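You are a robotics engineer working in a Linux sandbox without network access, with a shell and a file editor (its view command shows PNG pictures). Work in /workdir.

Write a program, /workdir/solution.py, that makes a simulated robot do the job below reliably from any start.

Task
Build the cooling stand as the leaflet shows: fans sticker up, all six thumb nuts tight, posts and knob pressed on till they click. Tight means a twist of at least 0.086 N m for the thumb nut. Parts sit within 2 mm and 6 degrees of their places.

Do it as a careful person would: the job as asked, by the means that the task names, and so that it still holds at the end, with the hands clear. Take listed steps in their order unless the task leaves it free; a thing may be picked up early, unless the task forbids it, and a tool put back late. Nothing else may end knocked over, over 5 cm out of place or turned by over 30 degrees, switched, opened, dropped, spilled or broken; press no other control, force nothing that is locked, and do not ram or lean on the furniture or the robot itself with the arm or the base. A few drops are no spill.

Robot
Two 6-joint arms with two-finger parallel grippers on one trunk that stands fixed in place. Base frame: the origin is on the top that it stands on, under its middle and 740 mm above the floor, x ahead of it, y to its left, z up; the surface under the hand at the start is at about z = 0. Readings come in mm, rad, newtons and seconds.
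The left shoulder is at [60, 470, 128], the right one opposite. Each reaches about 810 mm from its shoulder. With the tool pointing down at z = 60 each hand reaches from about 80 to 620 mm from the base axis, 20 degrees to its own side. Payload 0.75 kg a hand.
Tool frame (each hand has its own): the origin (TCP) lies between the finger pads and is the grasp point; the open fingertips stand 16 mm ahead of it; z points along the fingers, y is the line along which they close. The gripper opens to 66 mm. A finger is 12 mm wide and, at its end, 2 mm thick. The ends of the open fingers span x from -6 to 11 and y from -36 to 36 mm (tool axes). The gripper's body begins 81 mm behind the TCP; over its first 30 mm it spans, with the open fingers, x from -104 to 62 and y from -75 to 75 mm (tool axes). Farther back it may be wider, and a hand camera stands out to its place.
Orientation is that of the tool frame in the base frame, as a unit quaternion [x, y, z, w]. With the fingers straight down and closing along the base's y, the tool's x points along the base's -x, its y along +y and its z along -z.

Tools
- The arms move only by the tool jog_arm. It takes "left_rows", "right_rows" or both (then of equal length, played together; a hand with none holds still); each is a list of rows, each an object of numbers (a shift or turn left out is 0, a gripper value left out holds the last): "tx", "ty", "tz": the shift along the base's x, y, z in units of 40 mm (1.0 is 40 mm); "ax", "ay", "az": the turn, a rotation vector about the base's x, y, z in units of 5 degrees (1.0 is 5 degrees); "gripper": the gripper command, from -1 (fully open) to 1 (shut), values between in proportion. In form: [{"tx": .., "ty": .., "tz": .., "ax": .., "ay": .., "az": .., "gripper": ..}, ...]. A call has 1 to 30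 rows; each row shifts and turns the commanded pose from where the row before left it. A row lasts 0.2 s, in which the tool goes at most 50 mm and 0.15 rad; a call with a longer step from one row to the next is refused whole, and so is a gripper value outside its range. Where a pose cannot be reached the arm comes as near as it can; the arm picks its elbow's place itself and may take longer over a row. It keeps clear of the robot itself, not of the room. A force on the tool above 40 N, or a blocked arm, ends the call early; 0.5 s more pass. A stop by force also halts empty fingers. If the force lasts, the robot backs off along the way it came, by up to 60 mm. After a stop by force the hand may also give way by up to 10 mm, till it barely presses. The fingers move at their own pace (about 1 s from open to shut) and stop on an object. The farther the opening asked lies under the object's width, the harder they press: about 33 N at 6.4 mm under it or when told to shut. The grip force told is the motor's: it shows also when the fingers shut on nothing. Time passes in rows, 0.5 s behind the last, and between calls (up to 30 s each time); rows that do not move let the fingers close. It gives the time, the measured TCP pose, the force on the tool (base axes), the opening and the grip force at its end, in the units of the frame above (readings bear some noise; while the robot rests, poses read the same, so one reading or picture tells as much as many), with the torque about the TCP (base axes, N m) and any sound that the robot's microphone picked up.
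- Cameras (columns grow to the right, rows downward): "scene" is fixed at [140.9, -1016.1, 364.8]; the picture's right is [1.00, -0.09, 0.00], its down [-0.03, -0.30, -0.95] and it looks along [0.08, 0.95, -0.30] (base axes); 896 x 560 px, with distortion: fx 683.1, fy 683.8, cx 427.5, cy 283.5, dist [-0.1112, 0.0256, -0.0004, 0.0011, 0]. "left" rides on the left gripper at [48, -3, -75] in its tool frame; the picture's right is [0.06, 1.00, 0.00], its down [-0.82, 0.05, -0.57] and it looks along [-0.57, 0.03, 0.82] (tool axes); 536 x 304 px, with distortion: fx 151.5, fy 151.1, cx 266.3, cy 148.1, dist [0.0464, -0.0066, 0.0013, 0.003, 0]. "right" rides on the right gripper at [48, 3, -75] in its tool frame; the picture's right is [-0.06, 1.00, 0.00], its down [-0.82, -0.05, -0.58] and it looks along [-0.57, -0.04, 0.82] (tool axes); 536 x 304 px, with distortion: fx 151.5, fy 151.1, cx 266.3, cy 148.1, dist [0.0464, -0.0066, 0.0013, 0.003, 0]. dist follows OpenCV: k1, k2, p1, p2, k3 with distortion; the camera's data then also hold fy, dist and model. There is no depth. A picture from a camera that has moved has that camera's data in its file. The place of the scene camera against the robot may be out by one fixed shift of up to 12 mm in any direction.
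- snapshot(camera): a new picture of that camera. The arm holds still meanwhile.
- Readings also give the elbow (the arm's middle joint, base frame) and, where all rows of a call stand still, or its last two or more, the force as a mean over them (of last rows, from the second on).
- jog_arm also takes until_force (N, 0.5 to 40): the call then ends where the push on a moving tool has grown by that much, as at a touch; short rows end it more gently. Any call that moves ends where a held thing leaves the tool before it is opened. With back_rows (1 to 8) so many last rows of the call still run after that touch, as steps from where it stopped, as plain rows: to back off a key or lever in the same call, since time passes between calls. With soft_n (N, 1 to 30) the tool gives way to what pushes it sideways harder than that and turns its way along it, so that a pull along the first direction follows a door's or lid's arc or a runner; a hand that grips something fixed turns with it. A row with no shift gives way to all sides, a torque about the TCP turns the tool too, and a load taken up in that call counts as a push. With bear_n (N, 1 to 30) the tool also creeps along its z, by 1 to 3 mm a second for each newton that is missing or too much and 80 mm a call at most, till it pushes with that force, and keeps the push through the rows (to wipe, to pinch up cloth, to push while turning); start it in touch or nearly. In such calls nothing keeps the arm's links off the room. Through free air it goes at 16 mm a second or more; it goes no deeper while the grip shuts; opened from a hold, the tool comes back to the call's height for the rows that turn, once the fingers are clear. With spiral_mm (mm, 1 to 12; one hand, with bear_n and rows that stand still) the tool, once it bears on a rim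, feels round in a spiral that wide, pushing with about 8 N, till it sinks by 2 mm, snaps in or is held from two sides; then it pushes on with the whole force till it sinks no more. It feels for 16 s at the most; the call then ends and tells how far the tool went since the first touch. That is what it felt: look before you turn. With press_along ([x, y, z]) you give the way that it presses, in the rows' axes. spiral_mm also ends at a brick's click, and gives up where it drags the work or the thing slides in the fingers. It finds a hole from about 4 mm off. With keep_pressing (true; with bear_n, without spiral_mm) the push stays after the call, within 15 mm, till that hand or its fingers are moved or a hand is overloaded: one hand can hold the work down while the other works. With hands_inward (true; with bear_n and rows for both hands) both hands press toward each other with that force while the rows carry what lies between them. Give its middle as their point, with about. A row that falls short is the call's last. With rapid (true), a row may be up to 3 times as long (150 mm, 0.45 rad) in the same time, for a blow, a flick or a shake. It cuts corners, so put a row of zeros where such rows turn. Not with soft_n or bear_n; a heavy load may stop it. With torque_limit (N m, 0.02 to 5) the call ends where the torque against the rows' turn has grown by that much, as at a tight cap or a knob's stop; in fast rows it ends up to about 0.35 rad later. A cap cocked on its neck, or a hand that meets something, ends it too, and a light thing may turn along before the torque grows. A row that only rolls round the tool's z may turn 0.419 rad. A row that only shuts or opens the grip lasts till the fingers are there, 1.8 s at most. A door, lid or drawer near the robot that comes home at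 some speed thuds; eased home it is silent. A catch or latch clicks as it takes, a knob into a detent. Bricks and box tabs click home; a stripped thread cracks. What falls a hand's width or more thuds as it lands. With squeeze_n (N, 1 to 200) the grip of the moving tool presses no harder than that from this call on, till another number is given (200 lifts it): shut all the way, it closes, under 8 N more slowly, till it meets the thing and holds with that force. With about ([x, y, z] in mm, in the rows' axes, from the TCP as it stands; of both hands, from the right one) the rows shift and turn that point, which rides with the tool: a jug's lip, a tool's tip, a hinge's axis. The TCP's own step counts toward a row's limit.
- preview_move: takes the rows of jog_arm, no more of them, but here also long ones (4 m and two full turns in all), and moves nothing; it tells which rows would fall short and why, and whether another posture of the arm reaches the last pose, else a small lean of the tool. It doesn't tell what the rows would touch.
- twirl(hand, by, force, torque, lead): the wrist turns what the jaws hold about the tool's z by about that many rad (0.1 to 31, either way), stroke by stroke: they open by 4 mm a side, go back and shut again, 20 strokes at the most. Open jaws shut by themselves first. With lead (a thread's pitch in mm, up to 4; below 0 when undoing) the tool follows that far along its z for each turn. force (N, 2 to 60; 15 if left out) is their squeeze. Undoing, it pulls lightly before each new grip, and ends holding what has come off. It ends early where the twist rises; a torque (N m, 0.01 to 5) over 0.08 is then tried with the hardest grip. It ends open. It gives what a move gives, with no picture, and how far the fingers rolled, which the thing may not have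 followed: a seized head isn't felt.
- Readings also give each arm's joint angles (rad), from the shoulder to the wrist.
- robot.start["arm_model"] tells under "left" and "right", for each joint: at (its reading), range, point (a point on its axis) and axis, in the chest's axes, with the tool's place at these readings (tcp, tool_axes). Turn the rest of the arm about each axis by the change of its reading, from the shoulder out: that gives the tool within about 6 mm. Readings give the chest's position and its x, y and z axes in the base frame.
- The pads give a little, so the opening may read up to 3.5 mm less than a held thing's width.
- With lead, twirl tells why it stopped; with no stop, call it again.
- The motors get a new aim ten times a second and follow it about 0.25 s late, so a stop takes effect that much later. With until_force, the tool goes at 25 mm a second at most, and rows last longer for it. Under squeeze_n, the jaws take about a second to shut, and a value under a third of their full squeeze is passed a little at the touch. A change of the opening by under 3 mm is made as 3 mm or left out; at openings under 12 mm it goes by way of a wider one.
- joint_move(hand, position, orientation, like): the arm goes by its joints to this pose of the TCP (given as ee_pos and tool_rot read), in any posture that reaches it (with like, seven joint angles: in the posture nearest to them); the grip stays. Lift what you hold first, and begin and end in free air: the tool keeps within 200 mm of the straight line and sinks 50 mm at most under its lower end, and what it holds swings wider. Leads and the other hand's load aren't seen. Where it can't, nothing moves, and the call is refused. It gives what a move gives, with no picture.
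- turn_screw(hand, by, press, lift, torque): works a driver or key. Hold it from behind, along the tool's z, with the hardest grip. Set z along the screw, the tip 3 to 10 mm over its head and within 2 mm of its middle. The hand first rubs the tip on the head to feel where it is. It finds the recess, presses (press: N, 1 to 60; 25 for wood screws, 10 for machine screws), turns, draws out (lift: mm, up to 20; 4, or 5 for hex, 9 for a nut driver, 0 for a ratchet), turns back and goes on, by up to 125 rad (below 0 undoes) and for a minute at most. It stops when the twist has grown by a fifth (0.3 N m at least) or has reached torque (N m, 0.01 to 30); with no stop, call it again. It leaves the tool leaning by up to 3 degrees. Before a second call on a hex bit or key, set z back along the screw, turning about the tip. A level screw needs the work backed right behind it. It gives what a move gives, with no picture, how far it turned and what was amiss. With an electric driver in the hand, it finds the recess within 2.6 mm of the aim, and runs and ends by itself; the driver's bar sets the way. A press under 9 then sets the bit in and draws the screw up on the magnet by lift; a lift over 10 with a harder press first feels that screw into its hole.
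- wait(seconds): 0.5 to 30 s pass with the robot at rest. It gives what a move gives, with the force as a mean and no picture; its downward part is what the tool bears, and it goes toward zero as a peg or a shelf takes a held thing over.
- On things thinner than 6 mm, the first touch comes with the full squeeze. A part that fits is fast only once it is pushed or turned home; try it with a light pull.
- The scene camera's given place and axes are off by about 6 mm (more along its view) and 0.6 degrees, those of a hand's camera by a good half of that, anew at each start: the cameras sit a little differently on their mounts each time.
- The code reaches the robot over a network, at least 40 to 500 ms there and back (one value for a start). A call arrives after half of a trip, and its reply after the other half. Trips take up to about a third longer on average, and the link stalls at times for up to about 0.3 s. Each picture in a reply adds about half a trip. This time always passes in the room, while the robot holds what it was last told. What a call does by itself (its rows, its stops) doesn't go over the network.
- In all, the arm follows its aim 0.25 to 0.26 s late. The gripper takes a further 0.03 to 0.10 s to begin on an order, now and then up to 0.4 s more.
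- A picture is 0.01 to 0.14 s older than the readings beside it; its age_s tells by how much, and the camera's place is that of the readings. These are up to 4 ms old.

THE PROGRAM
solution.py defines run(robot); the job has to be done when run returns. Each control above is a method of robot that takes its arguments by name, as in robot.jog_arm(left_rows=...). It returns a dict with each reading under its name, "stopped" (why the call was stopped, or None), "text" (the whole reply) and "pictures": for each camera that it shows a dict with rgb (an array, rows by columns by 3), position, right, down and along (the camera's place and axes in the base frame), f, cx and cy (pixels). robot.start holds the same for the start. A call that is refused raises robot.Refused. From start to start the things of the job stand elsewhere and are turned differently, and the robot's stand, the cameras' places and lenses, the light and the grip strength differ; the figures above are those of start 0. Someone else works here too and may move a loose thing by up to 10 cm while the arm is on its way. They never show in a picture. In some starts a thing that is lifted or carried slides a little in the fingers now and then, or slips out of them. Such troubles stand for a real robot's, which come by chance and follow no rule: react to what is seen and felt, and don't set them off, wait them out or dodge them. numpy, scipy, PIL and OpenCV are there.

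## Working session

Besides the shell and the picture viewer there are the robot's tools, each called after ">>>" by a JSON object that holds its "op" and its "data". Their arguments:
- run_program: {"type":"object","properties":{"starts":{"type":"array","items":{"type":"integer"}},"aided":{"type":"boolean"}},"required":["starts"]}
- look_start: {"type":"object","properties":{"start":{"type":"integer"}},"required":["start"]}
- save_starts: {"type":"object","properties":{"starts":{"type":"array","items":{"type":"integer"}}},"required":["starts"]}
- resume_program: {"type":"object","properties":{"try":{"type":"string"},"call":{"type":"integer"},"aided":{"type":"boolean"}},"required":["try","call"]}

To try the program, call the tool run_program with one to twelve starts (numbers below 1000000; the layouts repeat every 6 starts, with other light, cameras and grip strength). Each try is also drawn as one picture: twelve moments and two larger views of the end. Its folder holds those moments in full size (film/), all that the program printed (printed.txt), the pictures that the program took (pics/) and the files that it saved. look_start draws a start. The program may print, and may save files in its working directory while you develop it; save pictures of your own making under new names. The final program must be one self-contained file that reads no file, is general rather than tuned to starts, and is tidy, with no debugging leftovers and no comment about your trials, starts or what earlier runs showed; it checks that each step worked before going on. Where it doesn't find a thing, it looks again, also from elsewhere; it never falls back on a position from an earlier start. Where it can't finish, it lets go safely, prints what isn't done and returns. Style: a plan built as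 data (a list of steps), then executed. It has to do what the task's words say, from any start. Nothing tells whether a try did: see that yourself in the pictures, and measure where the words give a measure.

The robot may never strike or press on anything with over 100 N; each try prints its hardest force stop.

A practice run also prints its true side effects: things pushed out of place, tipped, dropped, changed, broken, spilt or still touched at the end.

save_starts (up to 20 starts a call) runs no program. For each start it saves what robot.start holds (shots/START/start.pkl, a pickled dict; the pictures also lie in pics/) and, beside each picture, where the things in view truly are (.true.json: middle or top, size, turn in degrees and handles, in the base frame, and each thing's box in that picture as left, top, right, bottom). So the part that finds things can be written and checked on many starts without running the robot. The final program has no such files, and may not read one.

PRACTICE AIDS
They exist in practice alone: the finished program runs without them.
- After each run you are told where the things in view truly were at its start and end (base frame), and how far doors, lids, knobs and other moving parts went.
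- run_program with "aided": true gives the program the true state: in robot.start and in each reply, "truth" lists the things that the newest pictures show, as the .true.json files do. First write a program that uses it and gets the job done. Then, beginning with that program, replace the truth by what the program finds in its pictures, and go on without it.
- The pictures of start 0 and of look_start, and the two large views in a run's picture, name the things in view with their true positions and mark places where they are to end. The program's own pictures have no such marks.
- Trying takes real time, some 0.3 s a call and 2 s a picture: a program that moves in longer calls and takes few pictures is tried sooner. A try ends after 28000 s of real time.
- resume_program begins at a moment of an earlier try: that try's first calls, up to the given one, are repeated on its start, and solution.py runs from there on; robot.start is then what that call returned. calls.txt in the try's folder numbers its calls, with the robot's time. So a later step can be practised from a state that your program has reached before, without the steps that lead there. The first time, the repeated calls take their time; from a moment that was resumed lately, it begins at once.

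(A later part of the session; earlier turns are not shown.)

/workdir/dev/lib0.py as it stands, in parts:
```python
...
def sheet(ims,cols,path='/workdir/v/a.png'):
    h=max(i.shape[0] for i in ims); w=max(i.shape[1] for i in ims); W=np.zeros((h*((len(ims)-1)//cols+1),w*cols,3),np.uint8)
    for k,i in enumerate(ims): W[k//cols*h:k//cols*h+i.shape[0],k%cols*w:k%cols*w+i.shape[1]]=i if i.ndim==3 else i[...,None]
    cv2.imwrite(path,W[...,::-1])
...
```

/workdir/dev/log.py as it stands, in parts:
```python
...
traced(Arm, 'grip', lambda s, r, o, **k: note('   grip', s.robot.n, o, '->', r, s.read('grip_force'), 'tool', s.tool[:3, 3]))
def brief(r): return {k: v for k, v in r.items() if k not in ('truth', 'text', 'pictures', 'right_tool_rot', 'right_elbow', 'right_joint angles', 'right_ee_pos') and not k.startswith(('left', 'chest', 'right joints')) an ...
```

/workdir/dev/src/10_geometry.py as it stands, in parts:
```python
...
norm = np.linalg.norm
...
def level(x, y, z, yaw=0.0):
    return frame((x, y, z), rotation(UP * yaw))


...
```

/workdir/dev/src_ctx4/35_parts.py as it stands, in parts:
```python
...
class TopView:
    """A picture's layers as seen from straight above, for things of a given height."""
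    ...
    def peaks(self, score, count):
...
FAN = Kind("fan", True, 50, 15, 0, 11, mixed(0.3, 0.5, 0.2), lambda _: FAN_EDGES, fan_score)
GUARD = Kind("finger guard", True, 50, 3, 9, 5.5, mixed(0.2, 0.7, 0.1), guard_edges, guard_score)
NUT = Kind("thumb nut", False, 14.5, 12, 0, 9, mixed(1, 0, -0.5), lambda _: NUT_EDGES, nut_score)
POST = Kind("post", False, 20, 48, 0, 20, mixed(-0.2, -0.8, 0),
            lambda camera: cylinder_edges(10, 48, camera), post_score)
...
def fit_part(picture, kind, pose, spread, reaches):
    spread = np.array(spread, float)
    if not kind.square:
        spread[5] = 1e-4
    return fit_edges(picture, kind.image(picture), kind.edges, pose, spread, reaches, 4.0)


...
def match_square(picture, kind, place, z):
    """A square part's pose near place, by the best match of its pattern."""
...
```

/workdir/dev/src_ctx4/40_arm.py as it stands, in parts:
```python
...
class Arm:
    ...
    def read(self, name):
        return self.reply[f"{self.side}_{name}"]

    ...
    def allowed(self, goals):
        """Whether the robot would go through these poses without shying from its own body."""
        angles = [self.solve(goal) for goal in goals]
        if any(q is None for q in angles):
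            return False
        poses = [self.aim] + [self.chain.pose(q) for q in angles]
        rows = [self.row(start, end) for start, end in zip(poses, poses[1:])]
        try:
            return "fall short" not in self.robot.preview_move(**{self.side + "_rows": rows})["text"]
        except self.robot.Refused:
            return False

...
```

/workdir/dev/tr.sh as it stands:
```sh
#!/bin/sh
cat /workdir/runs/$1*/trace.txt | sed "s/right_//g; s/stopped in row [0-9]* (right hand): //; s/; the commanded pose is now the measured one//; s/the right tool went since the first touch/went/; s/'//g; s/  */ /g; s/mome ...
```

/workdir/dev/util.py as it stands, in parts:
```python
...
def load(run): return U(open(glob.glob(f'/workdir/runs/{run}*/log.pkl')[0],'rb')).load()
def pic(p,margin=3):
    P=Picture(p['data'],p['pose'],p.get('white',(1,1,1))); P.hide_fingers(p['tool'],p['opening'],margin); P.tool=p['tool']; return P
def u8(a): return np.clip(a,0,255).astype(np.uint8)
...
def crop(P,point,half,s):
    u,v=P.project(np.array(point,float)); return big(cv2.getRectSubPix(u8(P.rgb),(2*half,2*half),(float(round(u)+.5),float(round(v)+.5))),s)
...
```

>>> {"op": "run_program", "data": {"starts": [30,31,32,33,34,35,36,37,38,39,40,41], "aided": true}}

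```text
start 30: the program ran to its end; ended at 2735 s after 1517 calls; force stops 0; side effects: none; picture: runs/020_start30/film.png
truly, at the start (base frame, mm): cooling stand base middle [274.0, -206.0, 31.0], turned -85.0 degrees; dust filter middle [198.0, 60.0, 4.0], turned -81.0 degrees; white fan middle [104.0, -21.0, 8.0], turned -71.0 degrees; finger guard middle [268.0, -420.0, 11.0], turned -84.0 degrees; dust filter middle [309.0, 107.0, 4.0], turned -69.0 degrees; white fan middle [280.0, 4.0, 8.0], turned -89.0 degrees; finger guard middle [349.0, -411.0, 11.0], turned -84.0 degrees; dust filter middle [406.0, 96.0, 4.0], turned -80.0 degrees; white fan middle [421.0, -31.0, 8.0], turned -92.0 degrees; finger guard middle [431.0, -402.0, 11.0], turned -84.0 degrees; thumb nut middle [419.0, -179.0, 6.0], turned 127.0 degrees; thumb nut middle [399.0, -93.0, 6.0], turned 96.0 degrees; thumb nut middle [384.0, -168.0, 6.0], turned 99.0 degrees; thumb nut middle [405.0, -246.0, 6.0], turned 80.0 degrees; thumb nut middle [447.0, -247.0, 6.0], turned 80.0 degrees; thumb nut middle [422.0, -313.0, 6.0], turned 66.0 degrees
truly, at the end (base frame, mm): cooling stand base middle [265.0, -210.0, 31.0], turned -83.0 degrees; dust filter middle [271.0, -134.0, 32.0], turned -83.0 degrees; white fan middle [289.0, -282.0, 43.0], turned -173.0 degrees; finger guard middle [280.0, -209.0, 52.0], turned -83.0 degrees; dust filter middle [280.0, -208.0, 32.0], turned -173.0 degrees; white fan middle [271.0, -134.0, 43.0], turned -83.0 degrees; finger guard middle [271.0, -133.0, 52.0], turned 7.0 degrees; dust filter middle [289.0, -283.0, 32.0], turned -173.0 degrees; white fan middle [280.0, -208.0, 43.0], turned 7.0 degrees; finger guard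 middle [289.0, -283.0, 52.0], turned -83.0 degrees; thumb nut middle [302.0, -225.0, 60.0], turned 117.0 degrees; thumb nut middle [293.0, -151.0, 60.0], turned 43.0 degrees; thumb nut middle [258.0, -191.0, 60.0], turned 66.0 degrees; thumb nut middle [249.0, -116.0, 60.0], turned 86.0 degrees; thumb nut middle [311.0, -300.0, 60.0], turned -99.0 degrees; thumb nut middle [267.0, -265.0, 60.0], turned 54.0 degrees
post 4 no way to take the post
post 4 no way to take the post
post 4 no way to take the post
post 4 no way to take the post
post 4 no way to take the post
post 4 no way to take the post

start 31: the program ran to its end; ended at 775 s after 460 calls; force stops 0; side effects: none; picture: runs/020_start31/film.png
truly, at the start (base frame, mm): cooling stand base middle [258.0, -204.0, 31.0], turned -87.0 degrees; dust filter middle [95.0, -29.0, 4.0], turned -55.0 degrees; white fan middle [179.0, -5.0, 8.0], turned -99.0 degrees; finger guard middle [269.0, -416.0, 11.0], turned -96.0 degrees; dust filter middle [212.0, 108.0, 4.0], turned -75.0 degrees; white fan middle [256.0, -3.0, 8.0], turned -76.0 degrees; finger guard middle [351.0, -425.0, 11.0], turned -96.0 degrees; dust filter middle [308.0, 114.0, 4.0], turned -89.0 degrees; white fan middle [414.0, -20.0, 8.0], turned -74.0 degrees; finger guard middle [432.0, -434.0, 11.0], turned -96.0 degrees; thumb nut middle [312.0, 1.0, 6.0], turned 90.0 degrees; thumb nut middle [434.0, -184.0, 6.0], turned 111.0 degrees; thumb nut middle [367.0, -115.0, 6.0], turned 115.0 degrees; thumb nut middle [431.0, -243.0, 6.0], turned 63.0 degrees; thumb nut middle [377.0, -239.0, 6.0], turned 102.0 degrees; thumb nut middle [393.0, -282.0, 6.0], turned 78.0 degrees
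truly, at the end (base frame, mm): cooling stand base middle [258.0, -204.0, 31.0], turned -87.0 degrees; dust filter middle [273.0, -203.0, 32.0], turned 3.0 degrees; white fan middle [179.0, -5.0, 8.0], turned -99.0 degrees; finger guard middle [269.0, -416.0, 11.0], turned -96.0 degrees; dust filter middle [268.0, -128.0, 32.0], turned -87.0 degrees; white fan middle [256.0, -3.0, 8.0], turned -76.0 degrees; finger guard middle [351.0, -425.0, 11.0], turned -96.0 degrees; dust filter middle [277.0, -277.0, 32.0], turned -177.0 degrees; white fan middle [414.0, -20.0, 8.0], turned -74.0 degrees; finger guard middle [432.0, -434.0, 11.0], turned -96.0 degrees; thumb nut middle [312.0, 1.0, 6.0], turned 90.0 degrees; thumb nut middle [434.0, -184.0, 6.0], turned 111.0 degrees; thumb nut middle [367.0, -115.0, 6.0], turned 115.0 degrees; thumb nut middle [431.0, -243.0, 6.0], turned 63.0 degrees; thumb nut middle [377.0, -239.0, 6.0], turned 102.0 degrees; thumb nut middle [393.0, -282.0, 6.0], turned 78.0 degrees
dust filter 3 the right arm stopped: stopped in row 3 (right hand): the he
dust filter 3 no dust filter is in sight
dust filter 3 no dust filter is in sight
dust filter 3 no dust filter is in sight
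dust filter 3 no dust filter is in sight
dust filter 3 no dust filter is in sight

start 32: the program ran to its end; ended at 2538 s after 1383 calls; force stops 0; side effects: none; picture: runs/020_start32/film.png
truly, at the start (base frame, mm): cooling stand base middle [224.0, -214.0, 31.0], turned -114.0 degrees; dust filter middle [226.0, 117.0, 4.0], turned -113.0 degrees; white fan middle [169.0, -1.0, 8.0], turned -70.0 degrees; finger guard middle [251.0, -436.0, 11.0], turned -89.0 degrees; dust filter middle [306.0, 90.0, 4.0], turned -90.0 degrees; white fan middle [280.0, -3.0, 8.0], turned -110.0 degrees; finger guard middle [333.0, -435.0, 11.0], turned -89.0 degrees; dust filter middle [398.0, 94.0, 4.0], turned -67.0 degrees; white fan middle [402.0, 0.0, 8.0], turned -80.0 degrees; finger guard middle [415.0, -433.0, 11.0], turned -89.0 degrees; thumb nut middle [435.0, -149.0, 6.0], turned 110.0 degrees; thumb nut middle [452.0, -238.0, 6.0], turned 88.0 degrees; thumb nut middle [390.0, -130.0, 6.0], turned 100.0 degrees; thumb nut middle [406.0, -192.0, 6.0], turned 102.0 degrees; thumb nut middle [403.0, -256.0, 6.0], turned 105.0 degrees; thumb nut middle [409.0, -315.0, 6.0], turned 128.0 degrees
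truly, at the end (base frame, mm): cooling stand base middle [223.0, -215.0, 31.0], turned -114.0 degrees; dust filter middle [267.0, -152.0, 32.0], turned 156.0 degrees; white fan middle [237.0, -221.0, 43.0], turned -114.0 degrees; finger guard middle [237.0, -222.0, 52.0], turned -24.0 degrees; dust filter middle [237.0, -222.0, 32.0], turned -114.0 degrees; white fan middle [267.0, -153.0, 43.0], turned -114.0 degrees; finger guard middle [267.0, -153.0, 52.0], turned -24.0 degrees; dust filter middle [206.0, -290.0, 32.0], turned -114.0 degrees; white fan middle [206.0, -290.0, 43.0], turned 66.0 degrees; finger guard middle [206.0, -290.0, 52.0], turned -24.0 degrees; thumb nut middle [247.0, -248.0, 60.0], turned 91.0 degrees; thumb nut middle [217.0, -316.0, 60.0], turned 171.0 degrees; thumb nut middle [257.0, -126.0, 60.0], turned 83.0 degrees; thumb nut middle [278.0, -179.0, 60.0], turned 34.0 degrees; thumb nut middle [197.0, -264.0, 60.0], turned 2.0 degrees; thumb nut middle [227.0, -195.0, 60.0], turned 102.0 degrees
thumb nut 2 the thumb nut is not where it was
thumb nut 2 the thumb nut does not go over its pin

start 33: the program ran to its end; ended at 743 s after 485 calls; force stops 0; side effects: none; picture: runs/020_start33/film.png
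truly, at the start (base frame, mm): cooling stand base middle [241.0, -199.0, 31.0], turned -90.0 degrees; dust filter middle [115.0, -49.0, 4.0], turned -105.0 degrees; white fan middle [110.0, -134.0, 8.0], turned -82.0 degrees; finger guard middle [179.0, -389.0, 11.0], turned -95.0 degrees; dust filter middle [203.0, 118.0, 4.0], turned -91.0 degrees; white fan middle [275.0, 5.0, 8.0], turned -96.0 degrees; finger guard middle [260.0, -395.0, 11.0], turned -95.0 degrees; dust filter middle [472.0, 73.0, 4.0], turned -76.0 degrees; white fan middle [387.0, -6.0, 8.0], turned -94.0 degrees; finger guard middle [342.0, -402.0, 11.0], turned -95.0 degrees; thumb nut middle [403.0, -89.0, 6.0], turned 92.0 degrees; thumb nut middle [345.0, -140.0, 6.0], turned 78.0 degrees; thumb nut middle [352.0, -187.0, 6.0], turned 97.0 degrees; thumb nut middle [347.0, -268.0, 6.0], turned 122.0 degrees; thumb nut middle [415.0, -300.0, 6.0], turned 104.0 degrees; thumb nut middle [395.0, -208.0, 6.0], turned 99.0 degrees
truly, at the end (base frame, mm): cooling stand base middle [241.0, -199.0, 31.0], turned -90.0 degrees; dust filter middle [257.0, -124.0, 32.0], turned -90.0 degrees; white fan middle [110.0, -134.0, 8.0], turned -82.0 degrees; finger guard middle [179.0, -389.0, 11.0], turned -95.0 degrees; dust filter middle [256.0, -199.0, 32.0], turned 180.0 degrees; white fan middle [269.0, 3.0, 8.0], turned -96.0 degrees; finger guard middle [260.0, -395.0, 11.0], turned -95.0 degrees; dust filter middle [284.0, -2.0, 19.0], turned -153.0 degrees; white fan middle [387.0, -6.0, 8.0], turned -94.0 degrees; finger guard middle [342.0, -402.0, 11.0], turned -95.0 degrees; thumb nut middle [403.0, -89.0, 6.0], turned 92.0 degrees; thumb nut middle [345.0, -140.0, 6.0], turned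 78.0 degrees; thumb nut middle [352.0, -187.0, 6.0], turned 97.0 degrees; thumb nut middle [347.0, -268.0, 6.0], turned 122.0 degrees; thumb nut middle [415.0, -300.0, 6.0], turned 104.0 degrees; thumb nut middle [395.0, -208.0, 6.0], turned 99.0 degrees
dust filter 2 the right arm stopped: stopped in row 5 (right hand): the he
dust filter 2 the dust filter is not where it was
dust filter 3 no dust filter is in sight
dust filter 3 no dust filter is in sight
dust filter 3 no dust filter is in sight
dust filter 3 no dust filter is in sight
dust filter 3 no dust filter is in sight
dust filter 3 no dust filter is in sight

start 34: the program ran to its end; ended at 2619 s after 1415 calls; force stops 0; side effects: none; picture: runs/020_start34/film.png
truly, at the start (base frame, mm): cooling stand base middle [248.0, -216.0, 31.0], turned -105.0 degrees; dust filter middle [151.0, 81.0, 4.0], turned -91.0 degrees; white fan middle [202.0, -13.0, 8.0], turned -84.0 degrees; finger guard middle [222.0, -420.0, 11.0], turned -94.0 degrees; dust filter middle [297.0, 93.0, 4.0], turned -77.0 degrees; white fan middle [279.0, 3.0, 8.0], turned -103.0 degrees; finger guard middle [304.0, -425.0, 11.0], turned -94.0 degrees; dust filter middle [435.0, 99.0, 4.0], turned -89.0 degrees; white fan middle [412.0, 1.0, 8.0], turned -78.0 degrees; finger guard middle [386.0, -431.0, 11.0], turned -94.0 degrees; thumb nut middle [434.0, -220.0, 6.0], turned 65.0 degrees; thumb nut middle [386.0, -138.0, 6.0], turned 104.0 degrees; thumb nut middle [388.0, -203.0, 6.0], turned 91.0 degrees; thumb nut middle [422.0, -281.0, 6.0], turned 82.0 degrees; thumb nut middle [386.0, -289.0, 6.0], turned 92.0 degrees; thumb nut middle [419.0, -331.0, 6.0], turned 111.0 degrees
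truly, at the end (base frame, mm): cooling stand base middle [246.0, -216.0, 31.0], turned -105.0 degrees; dust filter middle [280.0, -147.0, 32.0], turned -105.0 degrees; white fan middle [261.0, -220.0, 43.0], turned -105.0 degrees; finger guard middle [241.0, -293.0, 52.0], turned -16.0 degrees; dust filter middle [241.0, -292.0, 32.0], turned -15.0 degrees; white fan middle [280.0, -148.0, 43.0], turned -15.0 degrees; finger guard middle [280.0, -148.0, 52.0], turned -16.0 degrees; dust filter middle [261.0, -220.0, 32.0], turned 165.0 degrees; white fan middle [241.0, -292.0, 43.0], turned -15.0 degrees; finger guard middle [261.0, -220.0, 52.0], turned -15.0 degrees; thumb nut middle [255.0, -317.0, 60.0], turned 50.0 degrees; thumb nut middle [275.0, -244.0, 60.0], turned 74.0 degrees; thumb nut middle [266.0, -123.0, 60.0], turned 51.0 degrees; thumb nut middle [294.0, -172.0, 60.0], turned 72.0 degrees; thumb nut middle [247.0, -195.0, 60.0], turned 72.0 degrees; thumb nut middle [227.0, -268.0, 60.0], turned 115.0 degrees
dust filter 2 the dust filter is not where it was
post 4 the post is not where it was

start 35: the program ran to its end; ended at 2720 s after 1559 calls; force stops 0; side effects: none; picture: runs/020_start35/film.png
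truly, at the start (base frame, mm): cooling stand base middle [224.0, -209.0, 31.0], turned -68.0 degrees; dust filter middle [226.0, 123.0, 4.0], turned -82.0 degrees; white fan middle [145.0, 2.0, 8.0], turned -95.0 degrees; finger guard middle [261.0, -418.0, 11.0], turned -90.0 degrees; dust filter middle [296.0, 97.0, 4.0], turned -87.0 degrees; white fan middle [313.0, -8.0, 8.0], turned -90.0 degrees; finger guard middle [343.0, -418.0, 11.0], turned -90.0 degrees; dust filter middle [382.0, 123.0, 4.0], turned -77.0 degrees; white fan middle [429.0, 4.0, 8.0], turned -90.0 degrees; finger guard middle [425.0, -418.0, 11.0], turned -90.0 degrees; thumb nut middle [400.0, -47.0, 6.0], turned 59.0 degrees; thumb nut middle [425.0, -213.0, 6.0], turned 72.0 degrees; thumb nut middle [377.0, -118.0, 6.0], turned 103.0 degrees; thumb nut middle [371.0, -240.0, 6.0], turned 125.0 degrees; thumb nut middle [402.0, -284.0, 6.0], turned 84.0 degrees; thumb nut middle [427.0, -353.0, 6.0], turned 55.0 degrees
truly, at the end (base frame, mm): cooling stand base middle [219.0, -213.0, 31.0], turned -68.0 degrees; dust filter middle [233.0, -208.0, 32.0], turned -158.0 degrees; white fan middle [261.0, -278.0, 43.0], turned -158.0 degrees; finger guard middle [261.0, -277.0, 52.0], turned -68.0 degrees; dust filter middle [205.0, -138.0, 32.0], turned 112.0 degrees; white fan middle [205.0, -138.0, 43.0], turned -158.0 degrees; finger guard middle [205.0, -138.0, 52.0], turned -69.0 degrees; dust filter middle [261.0, -276.0, 32.0], turned -68.0 degrees; white fan middle [233.0, -207.0, 43.0], turned -158.0 degrees; finger guard middle [233.0, -207.0, 52.0], turned -68.0 degrees; thumb nut middle [231.0, -149.0, 60.0], turned 61.0 degrees; thumb nut middle [259.0, -218.0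, 60.0], turned 9.0 degrees; thumb nut middle [287.0, -288.0, 60.0], turned 70.0 degrees; thumb nut middle [179.0, -127.0, 60.0], turned 141.0 degrees; thumb nut middle [207.0, -196.0, 60.0], turned 48.0 degrees; thumb nut middle [235.0, -266.0, 60.0], turned 0.0 degrees
dust filter 3 the left arm stopped: stopped in row 4 (left hand): the held
fan 1 the fan is not where it was
thumb nut 4 the base is not where it was
thumb nut 4 the base is not where it was
thumb nut 4 the base is not where it was
thumb nut 5 the thumb nut is not where it was
post 3 no way to take the post
post 3 no way to take the post
post 3 no way to take the post
post 3 no way to take the post
post 3 no way to take the post
post 3 no way to take the post

start 36: the program ran to its end; ended at 2623 s after 1452 calls; force stops 0; side effects: none; picture: runs/020_start36/film.png
truly, at the start (base frame, mm): cooling stand base middle [274.0, -206.0, 31.0], turned -85.0 degrees; dust filter middle [198.0, 60.0, 4.0], turned -81.0 degrees; white fan middle [104.0, -21.0, 8.0], turned -71.0 degrees; finger guard middle [268.0, -420.0, 11.0], turned -84.0 degrees; dust filter middle [309.0, 107.0, 4.0], turned -69.0 degrees; white fan middle [280.0, 4.0, 8.0], turned -89.0 degrees; finger guard middle [349.0, -411.0, 11.0], turned -84.0 degrees; dust filter middle [406.0, 96.0, 4.0], turned -80.0 degrees; white fan middle [421.0, -31.0, 8.0], turned -92.0 degrees; finger guard middle [431.0, -402.0, 11.0], turned -84.0 degrees; thumb nut middle [419.0, -179.0, 6.0], turned 127.0 degrees; thumb nut middle [399.0, -93.0, 6.0], turned 96.0 degrees; thumb nut middle [384.0, -168.0, 6.0], turned 99.0 degrees; thumb nut middle [405.0, -246.0, 6.0], turned 80.0 degrees; thumb nut middle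 [447.0, -247.0, 6.0], turned 80.0 degrees; thumb nut middle [422.0, -313.0, 6.0], turned 66.0 degrees
truly, at the end (base frame, mm): cooling stand base middle [269.0, -209.0, 31.0], turned -85.0 degrees; dust filter middle [278.0, -133.0, 32.0], turned -85.0 degrees; white fan middle [290.0, -283.0, 43.0], turned -175.0 degrees; finger guard middle [284.0, -208.0, 52.0], turned -85.0 degrees; dust filter middle [283.0, -208.0, 32.0], turned -175.0 degrees; white fan middle [277.0, -134.0, 43.0], turned -85.0 degrees; finger guard middle [278.0, -133.0, 52.0], turned 5.0 degrees; dust filter middle [290.0, -283.0, 32.0], turned 95.0 degrees; white fan middle [283.0, -208.0, 43.0], turned -175.0 degrees; finger guard middle [290.0, -282.0, 52.0], turned -85.0 degrees; thumb nut middle [305.0, -226.0, 60.0], turned 116.0 degrees; thumb nut middle [268.0, -264.0, 60.0], turned 31.0 degrees; thumb nut middle [262.0, -190.0, 60.0], turned 64.0 degrees; thumb nut middle [256.0, -115.0, 60.0], turned 105.0 degrees; thumb nut middle [312.0, -301.0, 60.0], turned -112.0 degrees; thumb nut middle [299.0, -151.0, 60.0], turned 117.0 degrees
fan 2 no way to take the fan
post 3 the post is not where it was
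post 3 no way to take the post
post 3 no way to take the post
post 3 no way to take the post
post 3 no way to take the post
post 3 no way to take the post

start 37: the program ran to its end; ended at 2825 s after 1542 calls; force stops 0; side effects: none; picture: runs/020_start37/film.png
truly, at the start (base frame, mm): cooling stand base middle [258.0, -204.0, 31.0], turned -87.0 degrees; dust filter middle [95.0, -29.0, 4.0], turned -55.0 degrees; white fan middle [179.0, -5.0, 8.0], turned -99.0 degrees; finger guard middle [269.0, -416.0, 11.0], turned -96.0 degrees; dust filter middle [212.0, 108.0, 4.0], turned -75.0 degrees; white fan middle [256.0, -3.0, 8.0], turned -76.0 degrees; finger guard middle [351.0, -425.0, 11.0], turned -96.0 degrees; dust filter middle [308.0, 114.0, 4.0], turned -89.0 degrees; white fan middle [414.0, -20.0, 8.0], turned -74.0 degrees; finger guard middle [432.0, -434.0, 11.0], turned -96.0 degrees; thumb nut middle [312.0, 1.0, 6.0], turned 90.0 degrees; thumb nut middle [434.0, -184.0, 6.0], turned 111.0 degrees; thumb nut middle [367.0, -115.0, 6.0], turned 115.0 degrees; thumb nut middle [431.0, -243.0, 6.0], turned 63.0 degrees; thumb nut middle [377.0, -239.0, 6.0], turned 102.0 degrees; thumb nut middle [393.0, -282.0, 6.0], turned 78.0 degrees
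truly, at the end (base frame, mm): cooling stand base middle [255.0, -205.0, 31.0], turned -86.0 degrees; dust filter middle [265.0, -129.0, 32.0], turned 4.0 degrees; white fan middle [265.0, -130.0, 43.0], turned 4.0 degrees; finger guard middle [265.0, -129.0, 52.0], turned 4.0 degrees; dust filter middle [275.0, -279.0, 32.0], turned -176.0 degrees; white fan middle [271.0, -204.0, 43.0], turned -86.0 degrees; finger guard middle [270.0, -204.0, 52.0], turned 4.0 degrees; dust filter middle [270.0, -204.0, 32.0], turned 4.0 degrees; white fan middle [275.0, -280.0, 43.0], turned -86.0 degrees; finger guard middle [275.0, -280.0, 52.0], turned -86.0 degrees; thumb nut middle [286.0, -148.0, 60.0], turned 68.0 degrees; thumb nut middle [291.0, -223.0, 60.0], turned 79.0 degrees; thumb nut middle [254.0, -260.0, 60.0], turned 82.0 degrees; thumb nut middle [296.0, -298.0, 60.0], turned 8.0 degrees; thumb nut middle [244.0, -111.0, 60.0], turned 72.0 degrees; thumb nut middle [249.0, -186.0, 60.0], turned 94.0 degrees
dust filter 1 the dust filter is not where it was
thumb nut 2 the thumb nut is not where it was
post 1 the post is not where it was

start 38: the program ran to its end; ended at 2328 s after 1309 calls; force stops 0; side effects: none; picture: runs/020_start38/film.png
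truly, at the start (base frame, mm): cooling stand base middle [224.0, -214.0, 31.0], turned -114.0 degrees; dust filter middle [226.0, 117.0, 4.0], turned -113.0 degrees; white fan middle [169.0, -1.0, 8.0], turned -70.0 degrees; finger guard middle [251.0, -436.0, 11.0], turned -89.0 degrees; dust filter middle [306.0, 90.0, 4.0], turned -90.0 degrees; white fan middle [280.0, -3.0, 8.0], turned -110.0 degrees; finger guard middle [333.0, -435.0, 11.0], turned -89.0 degrees; dust filter middle [398.0, 94.0, 4.0], turned -67.0 degrees; white fan middle [402.0, 0.0, 8.0], turned -80.0 degrees; finger guard middle [415.0, -434.0, 11.0], turned -89.0 degrees; thumb nut middle [435.0, -149.0, 6.0], turned 110.0 degrees; thumb nut middle [452.0, -238.0, 6.0], turned 88.0 degrees; thumb nut middle [390.0, -130.0, 6.0], turned 100.0 degrees; thumb nut middle [406.0, -192.0, 6.0], turned 102.0 degrees; thumb nut middle [403.0, -256.0, 6.0], turned 105.0 degrees; thumb nut middle [409.0, -315.0, 6.0], turned 128.0 degrees
truly, at the end (base frame, mm): cooling stand base middle [222.0, -220.0, 31.0], turned -115.0 degrees; dust filter middle [267.0, -158.0, 32.0], turned 155.0 degrees; white fan middle [236.0, -226.0, 43.0], turned -115.0 degrees; finger guard middle [235.0, -226.0, 52.0], turned -25.0 degrees; white fan middle [267.0, -158.0, 43.0], turned -115.0 degrees; finger guard middle [268.0, -158.0, 52.0], turned -25.0 degrees; dust filter middle [204.0, -294.0, 32.0], turned -115.0 degrees; white fan middle [205.0, -294.0, 43.0], turned -25.0 degrees; finger guard middle [204.0, -294.0, 52.0], turned -25.0 degrees; thumb nut middle [435.0, -149.0, 6.0], turned 110.0 degrees; thumb nut middle [195.0, -268.0, 60.0], turned -43.0 degrees; thumb nut middle [258.0, -131.0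, 60.0], turned 51.0 degrees; thumb nut middle [246.0, -253.0, 60.0], turned 87.0 degrees; thumb nut middle [277.0, -185.0, 60.0], turned 47.0 degrees; thumb nut middle [226.0, -200.0, 60.0], turned 110.0 degrees; rest post middle [206.0, -520.0, 24.0], turned 90.0 degrees
thumb nut 5 the thumb nut is not where it was
thumb nut 6 the thumb nut is not where it was
thumb nut 6 the thumb nut is not where it was
thumb nut 6 the thumb nut is not where it was
thumb nut 6 the thumb nut is not where it was
thumb nut 6 the thumb nut is not where it was
thumb nut 6 the thumb nut is not where it was

start 39: the program ran to its end; ended at 1081 s after 731 calls; force stops 0; side effects: none; picture: runs/020_start39/film.png
truly, at the start (base frame, mm): cooling stand base middle [241.0, -199.0, 31.0], turned -90.0 degrees; dust filter middle [115.0, -49.0, 4.0], turned -105.0 degrees; white fan middle [110.0, -134.0, 8.0], turned -82.0 degrees; finger guard middle [179.0, -389.0, 11.0], turned -95.0 degrees; dust filter middle [203.0, 118.0, 4.0], turned -91.0 degrees; white fan middle [275.0, 5.0, 8.0], turned -96.0 degrees; finger guard middle [260.0, -395.0, 11.0], turned -95.0 degrees; dust filter middle [472.0, 73.0, 4.0], turned -76.0 degrees; white fan middle [387.0, -6.0, 8.0], turned -94.0 degrees; finger guard middle [342.0, -402.0, 11.0], turned -95.0 degrees; thumb nut middle [403.0, -90.0, 6.0], turned 92.0 degrees; thumb nut middle [345.0, -140.0, 6.0], turned 78.0 degrees; thumb nut middle [351.0, -187.0, 6.0], turned 97.0 degrees; thumb nut middle [347.0, -268.0, 6.0], turned 122.0 degrees; thumb nut middle [415.0, -300.0, 6.0], turned 104.0 degrees; thumb nut middle [395.0, -208.0, 6.0], turned 99.0 degrees
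truly, at the end (base frame, mm): cooling stand base middle [241.0, -199.0, 31.0], turned -90.0 degrees; dust filter middle [257.0, -125.0, 32.0], turned -90.0 degrees; white fan middle [256.0, -124.0, 43.0], turned -90.0 degrees; finger guard middle [179.0, -389.0, 11.0], turned -95.0 degrees; dust filter middle [257.0, -199.0, 32.0], turned 180.0 degrees; white fan middle [256.0, -199.0, 43.0], turned -90.0 degrees; finger guard middle [256.0, -199.0, 52.0], turned -1.0 degrees; dust filter middle [256.0, -274.0, 32.0], turned 89.0 degrees; white fan middle [257.0, -273.0, 44.0], turned 90.0 degrees; finger guard middle [257.0, -124.0, 52.0], turned 0.0 degrees; thumb nut middle [403.0, -90.0, 6.0], turned 92.0 degrees; thumb nut middle [345.0, -140.0, 6.0], turned 78.0 degrees; thumb nut middle [351.0, -187.0, 6.0], turned 97.0 degrees; thumb nut middle [347.0, -268.0, 6.0], turned 122.0 degrees; thumb nut middle [415.0, -300.0, 6.0], turned 104.0 degrees; thumb nut middle [395.0, -208.0, 6.0], turned 99.0 degrees
finger guard 2 the finger guard is not where it was
finger guard 2 the finger guard does not go over its pin
finger guard 3 the finger guard is not where it was
finger guard 3 no way to take the finger guard
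finger guard 3 no way to take the finger guard
finger guard 3 no way to take the finger guard
finger guard 3 no way to take the finger guard
finger guard 3 no way to take the finger guard

start 40: the program ran to its end; ended at 3300 s after 1665 calls; force stops 0; side effects: none; picture: runs/020_start40/film.png
truly, at the start (base frame, mm): cooling stand base middle [248.0, -216.0, 31.0], turned -105.0 degrees; dust filter middle [151.0, 81.0, 4.0], turned -91.0 degrees; white fan middle [202.0, -13.0, 8.0], turned -84.0 degrees; finger guard middle [222.0, -420.0, 11.0], turned -94.0 degrees; dust filter middle [297.0, 93.0, 4.0], turned -77.0 degrees; white fan middle [279.0, 3.0, 8.0], turned -103.0 degrees; finger guard middle [304.0, -425.0, 11.0], turned -94.0 degrees; dust filter middle [435.0, 99.0, 4.0], turned -89.0 degrees; white fan middle [412.0, 1.0, 8.0], turned -78.0 degrees; finger guard middle [386.0, -431.0, 11.0], turned -94.0 degrees; thumb nut middle [434.0, -220.0, 6.0], turned 65.0 degrees; thumb nut middle [386.0, -138.0, 6.0], turned 104.0 degrees; thumb nut middle [388.0, -203.0, 6.0], turned 91.0 degrees; thumb nut middle [422.0, -281.0, 6.0], turned 82.0 degrees; thumb nut middle [386.0, -289.0, 6.0], turned 92.0 degrees; thumb nut middle [419.0, -331.0, 6.0], turned 111.0 degrees
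truly, at the end (base frame, mm): cooling stand base middle [240.0, -220.0, 31.0], turned -105.0 degrees; dust filter middle [254.0, -225.0, 32.0], turned 165.0 degrees; white fan middle [254.0, -225.0, 43.0], turned -105.0 degrees; finger guard middle [235.0, -296.0, 52.0], turned -16.0 degrees; dust filter middle [274.0, -152.0, 32.0], turned -105.0 degrees; white fan middle [274.0, -151.0, 43.0], turned -16.0 degrees; finger guard middle [274.0, -151.0, 52.0], turned -16.0 degrees; dust filter middle [234.0, -297.0, 32.0], turned -105.0 degrees; white fan middle [235.0, -296.0, 43.0], turned -16.0 degrees; finger guard middle [254.0, -225.0, 52.0], turned -15.0 degrees; thumb nut middle [249.0, -321.0, 60.0], turned 36.0 degrees; thumb nut middle [241.0, -200.0, 60.0], turned 43.0 degrees; thumb nut middle [288.0, -176.0, 60.0], turned 75.0 degrees; thumb nut middle [221.0, -272.0, 60.0], turned 86.0 degrees; thumb nut middle [268.0, -249.0, 60.0], turned 32.0 degrees; thumb nut middle [261.0, -127.0, 60.0], turned 88.0 degrees
dust filter 1 the dust filter is not where it was
fan 3 the fan is not where it was
fan 3 the fan is not where it was
fan 3 the fan is not where it was
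post 4 the base is not where it was
post 4 the base is not where it was
post 4 the base is not where it was

start 41: the program ran to its end; ended at 2941 s after 1442 calls; force stops 0; side effects: none; picture: runs/020_start41/film.png
truly, at the start (base frame, mm): cooling stand base middle [224.0, -209.0, 31.0], turned -68.0 degrees; dust filter middle [226.0, 123.0, 4.0], turned -82.0 degrees; white fan middle [145.0, 2.0, 8.0], turned -95.0 degrees; finger guard middle [261.0, -418.0, 11.0], turned -90.0 degrees; dust filter middle [296.0, 97.0, 4.0], turned -87.0 degrees; white fan middle [313.0, -8.0, 8.0], turned -90.0 degrees; finger guard middle [343.0, -418.0, 11.0], turned -90.0 degrees; dust filter middle [382.0, 123.0, 4.0], turned -77.0 degrees; white fan middle [429.0, 4.0, 8.0], turned -90.0 degrees; finger guard middle [425.0, -418.0, 11.0], turned -90.0 degrees; thumb nut middle [400.0, -47.0, 6.0], turned 59.0 degrees; thumb nut middle [425.0, -213.0, 6.0], turned 72.0 degrees; thumb nut middle [377.0, -118.0, 6.0], turned 103.0 degrees; thumb nut middle [371.0, -240.0, 6.0], turned 125.0 degrees; thumb nut middle [402.0, -284.0, 6.0], turned 84.0 degrees; thumb nut middle [427.0, -353.0, 6.0], turned 55.0 degrees
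truly, at the end (base frame, mm): cooling stand base middle [219.0, -214.0, 31.0], turned -68.0 degrees; dust filter middle [233.0, -208.0, 32.0], turned -158.0 degrees; white fan middle [204.0, -140.0, 43.0], turned -158.0 degrees; finger guard middle [232.0, -208.0, 52.0], turned -68.0 degrees; dust filter middle [205.0, -139.0, 32.0], turned 113.0 degrees; white fan middle [233.0, -209.0, 43.0], turned -157.0 degrees; finger guard middle [205.0, -139.0, 52.0], turned -68.0 degrees; dust filter middle [262.0, -278.0, 32.0], turned -157.0 degrees; white fan middle [261.0, -278.0, 43.0], turned -158.0 degrees; finger guard middle [261.0, -278.0, 52.0], turned -67.0 degrees; thumb nut middle [230.0, -150.0, 60.0], turned 48.0 degrees; thumb nut middle [235.0, -267.0, 60.0], turned 13.0 degrees; thumb nut middle [259.0, -219.0, 60.0], turned 75.0 degrees; thumb nut middle [178.0, -128.0, 60.0], turned 131.0 degrees; thumb nut middle [207.0, -197.0, 60.0], turned 51.0 degrees; thumb nut middle [287.0, -289.0, 60.0], turned -9.0 degrees
```

```bash
cd /workdir/dev
for s in 30 35 36 39; do echo == $s; ./tr.sh 020_start$s | grep -a "^survey\|FAILED\|grasp right \(post\|finger\)" | cut -c1-420 | sed 's/\[\([-0-9]*\)\.0, \([-0-9]*\)\.0\]/\1,\2/g' | uniq | tail -n 14 | awk '!s[substr($0,index($0,$3))]++' | cut -c1-260; done
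```

```text
== 30
 grasp right post [ 206.87 -452.54 48.73] [6.81 0. ]
 grasp right post [ 206.26 -453.21 48.39] [6.58 0. ]
 grasp right post [ 181.96 -514.89 48.43] [-20.15 -8. ]
 FAILED 1348 no way to take the post
 grasp right post [ 182.6 -514.84 48.31] [-20.03 -8. ]
 grasp right post [ 182.03 -515.05 48.32] [-20.2 -8. ]
 grasp right post [ 182.46 -515.13 48.28] [-20.18 -8. ]
 grasp right post [ 182.6 -515.23 48.18] [-20.19 -8. ]
 grasp right post [ 182.57 -515.24 48.34] [-20.2 -8. ]
== 35
 FAILED 988 the base is not where it was
 FAILED 1055 the thumb nut is not where it was
survey 1195 [(post, 404,-517, np.float64(0.91)), (post, 186,-434, np.float64(0.89)), (post, 198,-476, np.float64(0.86)), (post, 288,-476, np.float64(0.84)), (knob, 421,-148, np.float64(0.87)), ( nut, 379,-124, np.float64(0.96))]
 grasp right post [ 403.63 -517.06 47.99] [-7.8 0. ]
 grasp right post [ 403.61 -517.58 48.25] [-7.88 0. ]
 grasp right post [ 287.65 -476.14 48.59] [-1.54 0. ]
 grasp right post [ 286.43 -477.31 48.24] [-1.85 0. ]
 FAILED 1413 no way to take the post
== 36
 grasp right post [ 207.72 -453.85 48.41] [6.24 0. ]
 grasp right post [ 206.83 -454.27 48.49] [6.11 0. ]
 grasp right post [ 143.63 -360.92 47.94] [52.52 0. ]
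 FAILED 1289 the post is not where it was
 grasp right post [ 182.67 -515.62 48.58] [-20.4 -8. ]
 FAILED 1321 no way to take the post
 grasp right post [ 182.98 -516.1 48.32] [-20.55 -8. ]
 grasp right post [ 182.8 -515.91 48.29] [-20.5 -8. ]
 grasp right post [ 183.03 -516.15 48.26] [-20.56 -8. ]
 grasp right post [ 183.05 -516.05 48.3 ] [-20.52 -8. ]
== 39
 grasp right finger guard [ 350.58 -402.89 11.14] [355.19 0. ]
 grasp right finger guard [ 268.07 -396.18 11.86] [355.05 0. ]
 FAILED 469 the finger guard is not where it was
survey 509 [(post, 200,-468, np.float64(1.0)), ( nut, 361,-189, np.float64(1.0)), ( nut, 354,-141, np.float64(1.0)), ( nut, 412,-91, np.float64(1.0)), ( nut, 356,-270, np.float64(0.96)), (post, 336,-497, np.float64(0.92)), (post, 436,-403, np.float64(1.0)), (u
 grasp right finger guard [ 268.53 -396.36 12.2 ] [355.16 0. ]
 grasp right finger guard [ 268.63 -396.04 11.51] [355.72 0. ]
 FAILED 589 the finger guard does not go over its pin
 grasp right finger guard [207.78 78.11 12.09] [179.56 -22. ]
 FAILED 658 no way to take the finger guard
```

```bash
cd /workdir/dev; cat > a42.py <<'E'
from util import *
import re
for run,lo,hi in (('020_start30',1318,1349),('020_start35',1385,1414),('020_start39',628,659)):
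    D=load(run); print(run)
    seen={}
    for e in D['log']:
        if lo<=e['n']<=hi:
            if e['name']=='preview_move':
                t=re.sub(r'\s+',' ',e['r']['text']); key=re.sub(r'[-0-9.]+','#',t)
                seen.setdefault(key,[]).append((e['n'],t))
            else: print('  ',e['n'],e['name'],e['where'][:4],e['r'].get('right_ee_pos'))
    for k,v in seen.items(): print('  ',[n for n,_ in v],v[0][1][:500])
E
python3 a42.py
```

```text
020_start30
   1319 jog_arm ['send', 'follow', 'move', 'travel'] [208.3, -77.7, 133.1]
   1320 snapshot ['snapshot', 'look', 'look', 'look_at'] None
   1322 jog_arm ['send', 'follow', 'move', 'travel'] [180.4, -528.0, 110.6]
   1323 snapshot ['snapshot', 'look', 'look', 'hover'] None
   1349 snapshot ['snapshot', 'look', 'look', 'run'] None
   [1318, 1321] every row is in reach
   [1324, 1325, 1326, 1327, 1328, 1329, 1330, 1331, 1334, 1335, 1336, 1337, 1338, 1339, 1340, 1341, 1342, 1343, 1344, 1346, 1348] right hand would fall short: row 2 (row 2: the arm would meet the robot's body; short by 29.0 mm and 0.017 rad; no clear posture reaches the last pose from here)
   [1332, 1345] right hand would fall short: row 2 (row 2: the arm would meet the robot's body; short by 38.0 mm and 0.017 rad; another posture of the arm reaches the last pose)
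   [1333, 1347] right hand would fall short: row 2 (row 2: the arm would meet the robot's body; short by 59.0 mm and 0.017 rad; no clear posture reaches the last pose from here; it does with the tool turned by [0.506, -0.087, -0.14] rad about the base axes)
020_start35
   1385 jog_arm ['send', 'follow', 'move', 'rise'] [316.8, -310.9, 108.4]
   1387 jog_arm ['send', 'follow', 'move', 'travel'] [323.7, -306.6, 137.2]
   1388 snapshot ['snapshot', 'look', 'look', 'look_at'] None
   1414 snapshot ['snapshot', 'look', 'look', 'run'] None
   [1386] every row is in reach
   [1389, 1390, 1391, 1392, 1393, 1394, 1395, 1396, 1397, 1398, 1399, 1400, 1401, 1403, 1404, 1406, 1407, 1408, 1409, 1410, 1411, 1412, 1413] right hand would fall short: row 2 (row 2: the arm would meet the robot's body; short by 61.0 mm and 0.0 rad; no clear posture reaches the last pose from here)
   [1402] right hand would fall short: row 2 (row 2: the arm would meet the robot's body; short by 48.0 mm and 0.0 rad; no clear posture reaches the last pose from here; it does with the tool turned by [-0.489, 0.192, 0.07] rad about the base axes)
   [1405] right hand would fall short: row 2 (row 2: the arm would meet the robot's body; short by 54.0 mm and 0.0 rad; another posture of the arm reaches the last pose)
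020_start39
   628 jog_arm ['send', 'follow', 'sink', 'press'] [259.7, -203.1, 67.4]
   629 jog_arm ['send', 'follow', 'sink', 'press'] [259.5, -203.2, 67.1]
   630 jog_arm ['send', 'follow', 'sink', 'press'] [259.4, -203.2, 67.2]
   631 jog_arm ['send', 'follow', 'sink', 'press'] [259.6, -203.5, 67.6]
   632 jog_arm ['send', 'grip', 'g', 'release'] [259.2, -203.5, 67.6]
   633 jog_arm ['send', 'follow', 'move', 'rise'] [259.5, -203.0, 87.8]
   635 jog_arm ['send', 'follow', 'move', 'travel'] [266.7, -197.0, 114.6]
   636 snapshot ['snapshot', 'look', 'look', 'look_at'] None
   638 jog_arm ['send', 'follow', 'move', 'travel'] [197.3, 71.2, 113.5]
   639 snapshot ['snapshot', 'look', 'look', 'hover'] None
   640 snapshot ['snapshot', 'look', 'look', 'run'] None
   642 jog_arm ['send', 'follow', 'move', 'travel'] [225.1, -193.6, 197.4]
   643 jog_arm ['send', 'follow', 'move', 'travel'] [226.7, -206.3, 201.3]
   644 snapshot ['snapshot', 'look', 'look', 'look_at'] None
   659 snapshot ['snapshot', 'look', 'look', 'run'] None
   [634, 637, 641] every row is in reach
   [645, 646, 649, 650, 652, 654, 656, 657, 658] right hand would fall short: row 2 (row 2: the arm would meet the robot's body; short by 80.0 mm and 0.0 rad; no clear posture reaches the last pose from here)
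   [647, 648, 653] right hand would fall short: row 2 (row 2: the arm would meet the robot's body; short by 75.0 mm and 0.0 rad; no clear posture reaches the last pose from here; it does with the tool turned by [-0.244, 0.0, 0.07] rad about the base axes)
   [651, 655] right hand would fall short: row 2 (row 2: the arm would meet the robot's body; short by 73.0 mm and 0.0 rad; another posture of the arm reaches the last pose)
```

```bash
cd /workdir/dev; cat > a43.py <<'E'
from util import *
import re
# all "not where it was" failures: was the part truly moved?
for st in range(30,42):
    run=f'020_start{st}'; D=load(run); T=open(f'/workdir/runs/{run}/trace.txt').read().split('\n')
    last=None
    for l in T:
        if l.startswith('  grasp'): last=l
        m=re.match(r'  FAILED (\d+) the (.*) is not where it was',l)
        if m and m[2]!='base':
            n=int(m[1]); p=[p for p in D['pics'] if p['n']<=n][-1]
            xy=np.array([float(v) for v in re.search(r'\[(.*?)\]',last)[1].split()])
            key={'post':'rest post','fan':'white fan'}.get(m[2],m[2])
            tr=[t for t in p['truth'] if key in t['name']]
            near=sorted([(round(norm(np.array(t.get('middle',t.get('top')))[:2]-xy[:2])),t.get('middle')) for t in tr])[:2]
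            print(st,n,m[2],xy.round(),'tool z',round(p['tool'][2,3]),near)
E
python3 a43.py
```

```text
Traceback (most recent call last):
  File "/workdir/dev/a43.py", line 15, in <module>
    near=sorted([(round(norm(np.array(t.get('middle',t.get('top')))[:2]-xy[:2])),t.get('middle')) for t in tr])[:2]
                             ~~~~~~~~~~~~~~~~~~~~~~~~~~~~~~~~~~~~~~^^^^
IndexError: too many indices for array: array is 0-dimensional, but 1 were indexed
```

```bash
cd /workdir/dev; python3 - <<'E'
from util import *
D=load('020_start38'); print(D['pics'][30]['truth'][:2])
E
```

```text
[{'name': 'cooling stand base', 'centre': [224.0, -214.0, 31.0], 'size': [290.0, 140.0, 62.0], 'yaw': -114.0, 'tilt': 0, 'foot_top_z': [0.0, 62.0]}, {'name': 'dust filter', 'centre': [226.0, 117.0, 4.0], 'size': [50.0, 50.0, 8.0], 'yaw': -113.0, 'tilt': 0, 'foot_top_z': [0.0, 8.0]}]
```

```bash
cd /workdir/dev; sed -i "s/t.get('middle',t.get('top'))/t['centre']/; s/t.get('middle'))/t['centre'])/" a43.py; python3 a43.py
```

```text
32 578 thumb nut [ 417. -258.   12.] tool z 51 [(41, [452.0, -238.0, 6.0]), (57, [409.0, -315.0, 6.0])]
33 202 dust filter [295.   5.   8.] tool z 110 [(13, [284.0, -2.0, 19.0]), (104, [201.0, 50.0, 4.0])]
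34 152 dust filter [278. 103.   7.] tool z 50 [(98, [370.0, 70.0, 4.0]), (157, [435.0, 99.0, 4.0])]
34 1270 post [ 452. -490.   48.] tool z 88 []
35 349 fan [149.  -1.  13.] tool z 55 [(85, [222.0, 42.0, 8.0]), (165, [313.0, -8.0, 8.0])]
35 1055 thumb nut [ 379. -124.   12.] tool z 53 [(6, [377.0, -118.0, 6.0]), (149, [232.0, -147.0, 60.0])]
36 1289 post [ 144. -361.   48.] tool z 112 []
37 127 dust filter [115.  65.   7.] tool z 47 [(67, [161.0, 113.0, 4.0]), (96, [95.0, -29.0, 4.0])]
37 642 thumb nut [ 363. -119.   12.] tool z 112 [(6, [367.0, -115.0, 6.0]), (97, [434.0, -184.0, 6.0])]
37 1191 post [ 444. -521.   48.] tool z 90 []
38 938 thumb nut [ 449. -152.   12.] tool z 50 [(14, [435.0, -149.0, 6.0]), (86, [452.0, -238.0, 6.0])]
38 1060 thumb nut [ 449. -152.   12.] tool z 54 [(14, [435.0, -149.0, 6.0]), (175, [277.0, -185.0, 60.0])]
38 1109 thumb nut [ 449. -151.   12.] tool z 55 [(14, [435.0, -149.0, 6.0]), (175, [277.0, -185.0, 60.0])]
38 1159 thumb nut [ 449. -152.   12.] tool z 55 [(14, [435.0, -149.0, 6.0]), (175, [277.0, -185.0, 60.0])]
38 1209 thumb nut [ 449. -152.   12.] tool z 56 [(14, [435.0, -149.0, 6.0]), (175, [277.0, -185.0, 60.0])]
38 1258 thumb nut [ 449. -152.   12.] tool z 50 [(14, [435.0, -149.0, 6.0]), (175, [277.0, -185.0, 60.0])]
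38 1308 thumb nut [ 448. -152.   12.] tool z 52 [(14, [435.0, -149.0, 6.0]), (175, [277.0, -185.0, 60.0])]
39 469 finger guard [ 268. -396.   12.] tool z 114 [(8, [260.0, -395.0, 11.0]), (89, [179.0, -389.0, 11.0])]
39 639 finger guard [208.  78.  12.] tool z 115 [(208, [257.0, -124.0, 52.0]), (281, [256.0, -199.0, 52.0])]
40 81 dust filter [129.  86.   6.] tool z 48 [(109, [224.0, 140.0, 4.0]), (168, [297.0, 93.0, 4.0])]
40 407 fan [325.   5.  15.] tool z 109 [(21, [343.0, -6.0, 8.0]), (158, [282.0, -147.0, 44.0])]
40 452 fan [324.   4.  14.] tool z 109 [(22, [343.0, -6.0, 8.0]), (157, [282.0, -147.0, 44.0])]
40 497 fan [324.   4.  14.] tool z 110 [(22, [343.0, -6.0, 8.0]), (156, [282.0, -147.0, 44.0])]
```

```bash
cd /workdir/dev; cat > a44.py <<'E'
from util import *
L=[(35,1055,NUT,(379,-124)),(37,642,NUT,(363,-119)),(38,938,NUT,(449,-152)),(39,469,GUARD,(268,-396)),(40,407,FAN,(325,5)),(34,1270,POST,(452,-490)),(37,1191,POST,(444,-521)),(36,1289,POST,(144,-361))]
ims=[]
for st,n,kind,xy in L:
    D=load(f'020_start{st}'); p=[p for p in D['pics'] if p['n']<=n][-1]; P=pic(p)
    z=kind.rests_at+kind.height
    view=TopView(P,np.array(xy),140); sc=kind.score(view).astype(np.float32)
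    out=[]
    for place in view.peaks(sc,8):
        if norm(place-xy)>40: continue
        match,pose=match_square(P,kind,place,z) if kind.square else (1,level(*place,z))
        d=norm(np.r_[place,z]-P.pose[:3,3]); w=np.array([2,2,0] if kind.square else [4,2,0])*P.focal[0]/d
        fit=fit_part(P,kind,pose,(3,3,kind.width/35,.01,.01,.1),np.maximum(w,1.5))
        out.append((place.round().tolist(),round(float(match),2),round(fit.support,2),round(fit.matched),fit.pose[:3,3].round(1).tolist(),round(d/(P.pose[2,3]-z),2)))
    i=np.argmin(abs(view.axes[1]-xy[1])); j=np.argmin(abs(view.axes[0]-xy[0]))
    print(st,n,kind.name,'score near',sc[max(i-6,0):i+6,j-6:j+6].max().round(2),out)
    im=u8(P.rgb).copy(); im[P.clear==0]=im[P.clear==0]//2+np.uint8([60,0,60]); P.rgb=im
    ims.append(cv2.putText(crop(P,(*xy,z),65,2.2),f'{st} {n}',(5,18),0,.6,(255,255,0),1))
sheet(ims,4)
E
python3 a44.py
```

```text
35 1055 thumb nut score near 0.93 [([377.0, -124.0], 1.0, np.float64(0.94), 45, [378.7, -123.5, 12.0], np.float64(1.07))]
37 642 thumb nut score near 0.92 [([362.0, -120.0], 1.0, np.float64(0.58), 28, [362.6, -119.1, 12.0], np.float64(1.03))]
38 938 thumb nut score near 0.38 [([450.0, -152.0], 1.0, np.float64(0.31), 15, [448.8, -152.7, 12.0], np.float64(1.07))]
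39 469 finger guard score near 0.77 [([274.0, -368.0], 0.36, np.float64(0.42), 32, [270.1, -365.4, 11.4], np.float64(1.04)), ([272.0, -396.0], 0.59, np.float64(0.59), 45, [269.0, -396.0, 11.1], np.float64(1.03))]
40 407 fan score near 0.98 [([323.0, 3.0], 0.88, np.float64(1.0), 88, [323.1, 4.0, 13.9], np.float64(1.04))]
34 1270 post score near 0.85 [([458.0, -486.0], 1.0, np.float64(0.58), 51, [454.6, -489.1, 48.4], np.float64(1.05))]
37 1191 post score near 0.9 [([445.0, -518.0], 1.0, np.float64(0.89), 78, [443.5, -521.3, 48.4], np.float64(1.06)), ([414.0, -544.0], 1.0, np.float64(0.18), 12, [414.2, -541.8, 48.0], np.float64(1.12)), ([439.0, -544.0], 1.0, np.float64(0.14), 9, [438.0, -545.8, 48.0], np.float64(1.14)), ([462.0, -543.0], 1.0, np.float64(0.15), 13, [459.7, -540.1, 47.9], np.float64(1.18))]
36 1289 post score near 0.54 [([137.0, -366.0], 1.0, np.float64(0.39), 34, [140.1, -363.9, 48.0], np.float64(1.04))]
```

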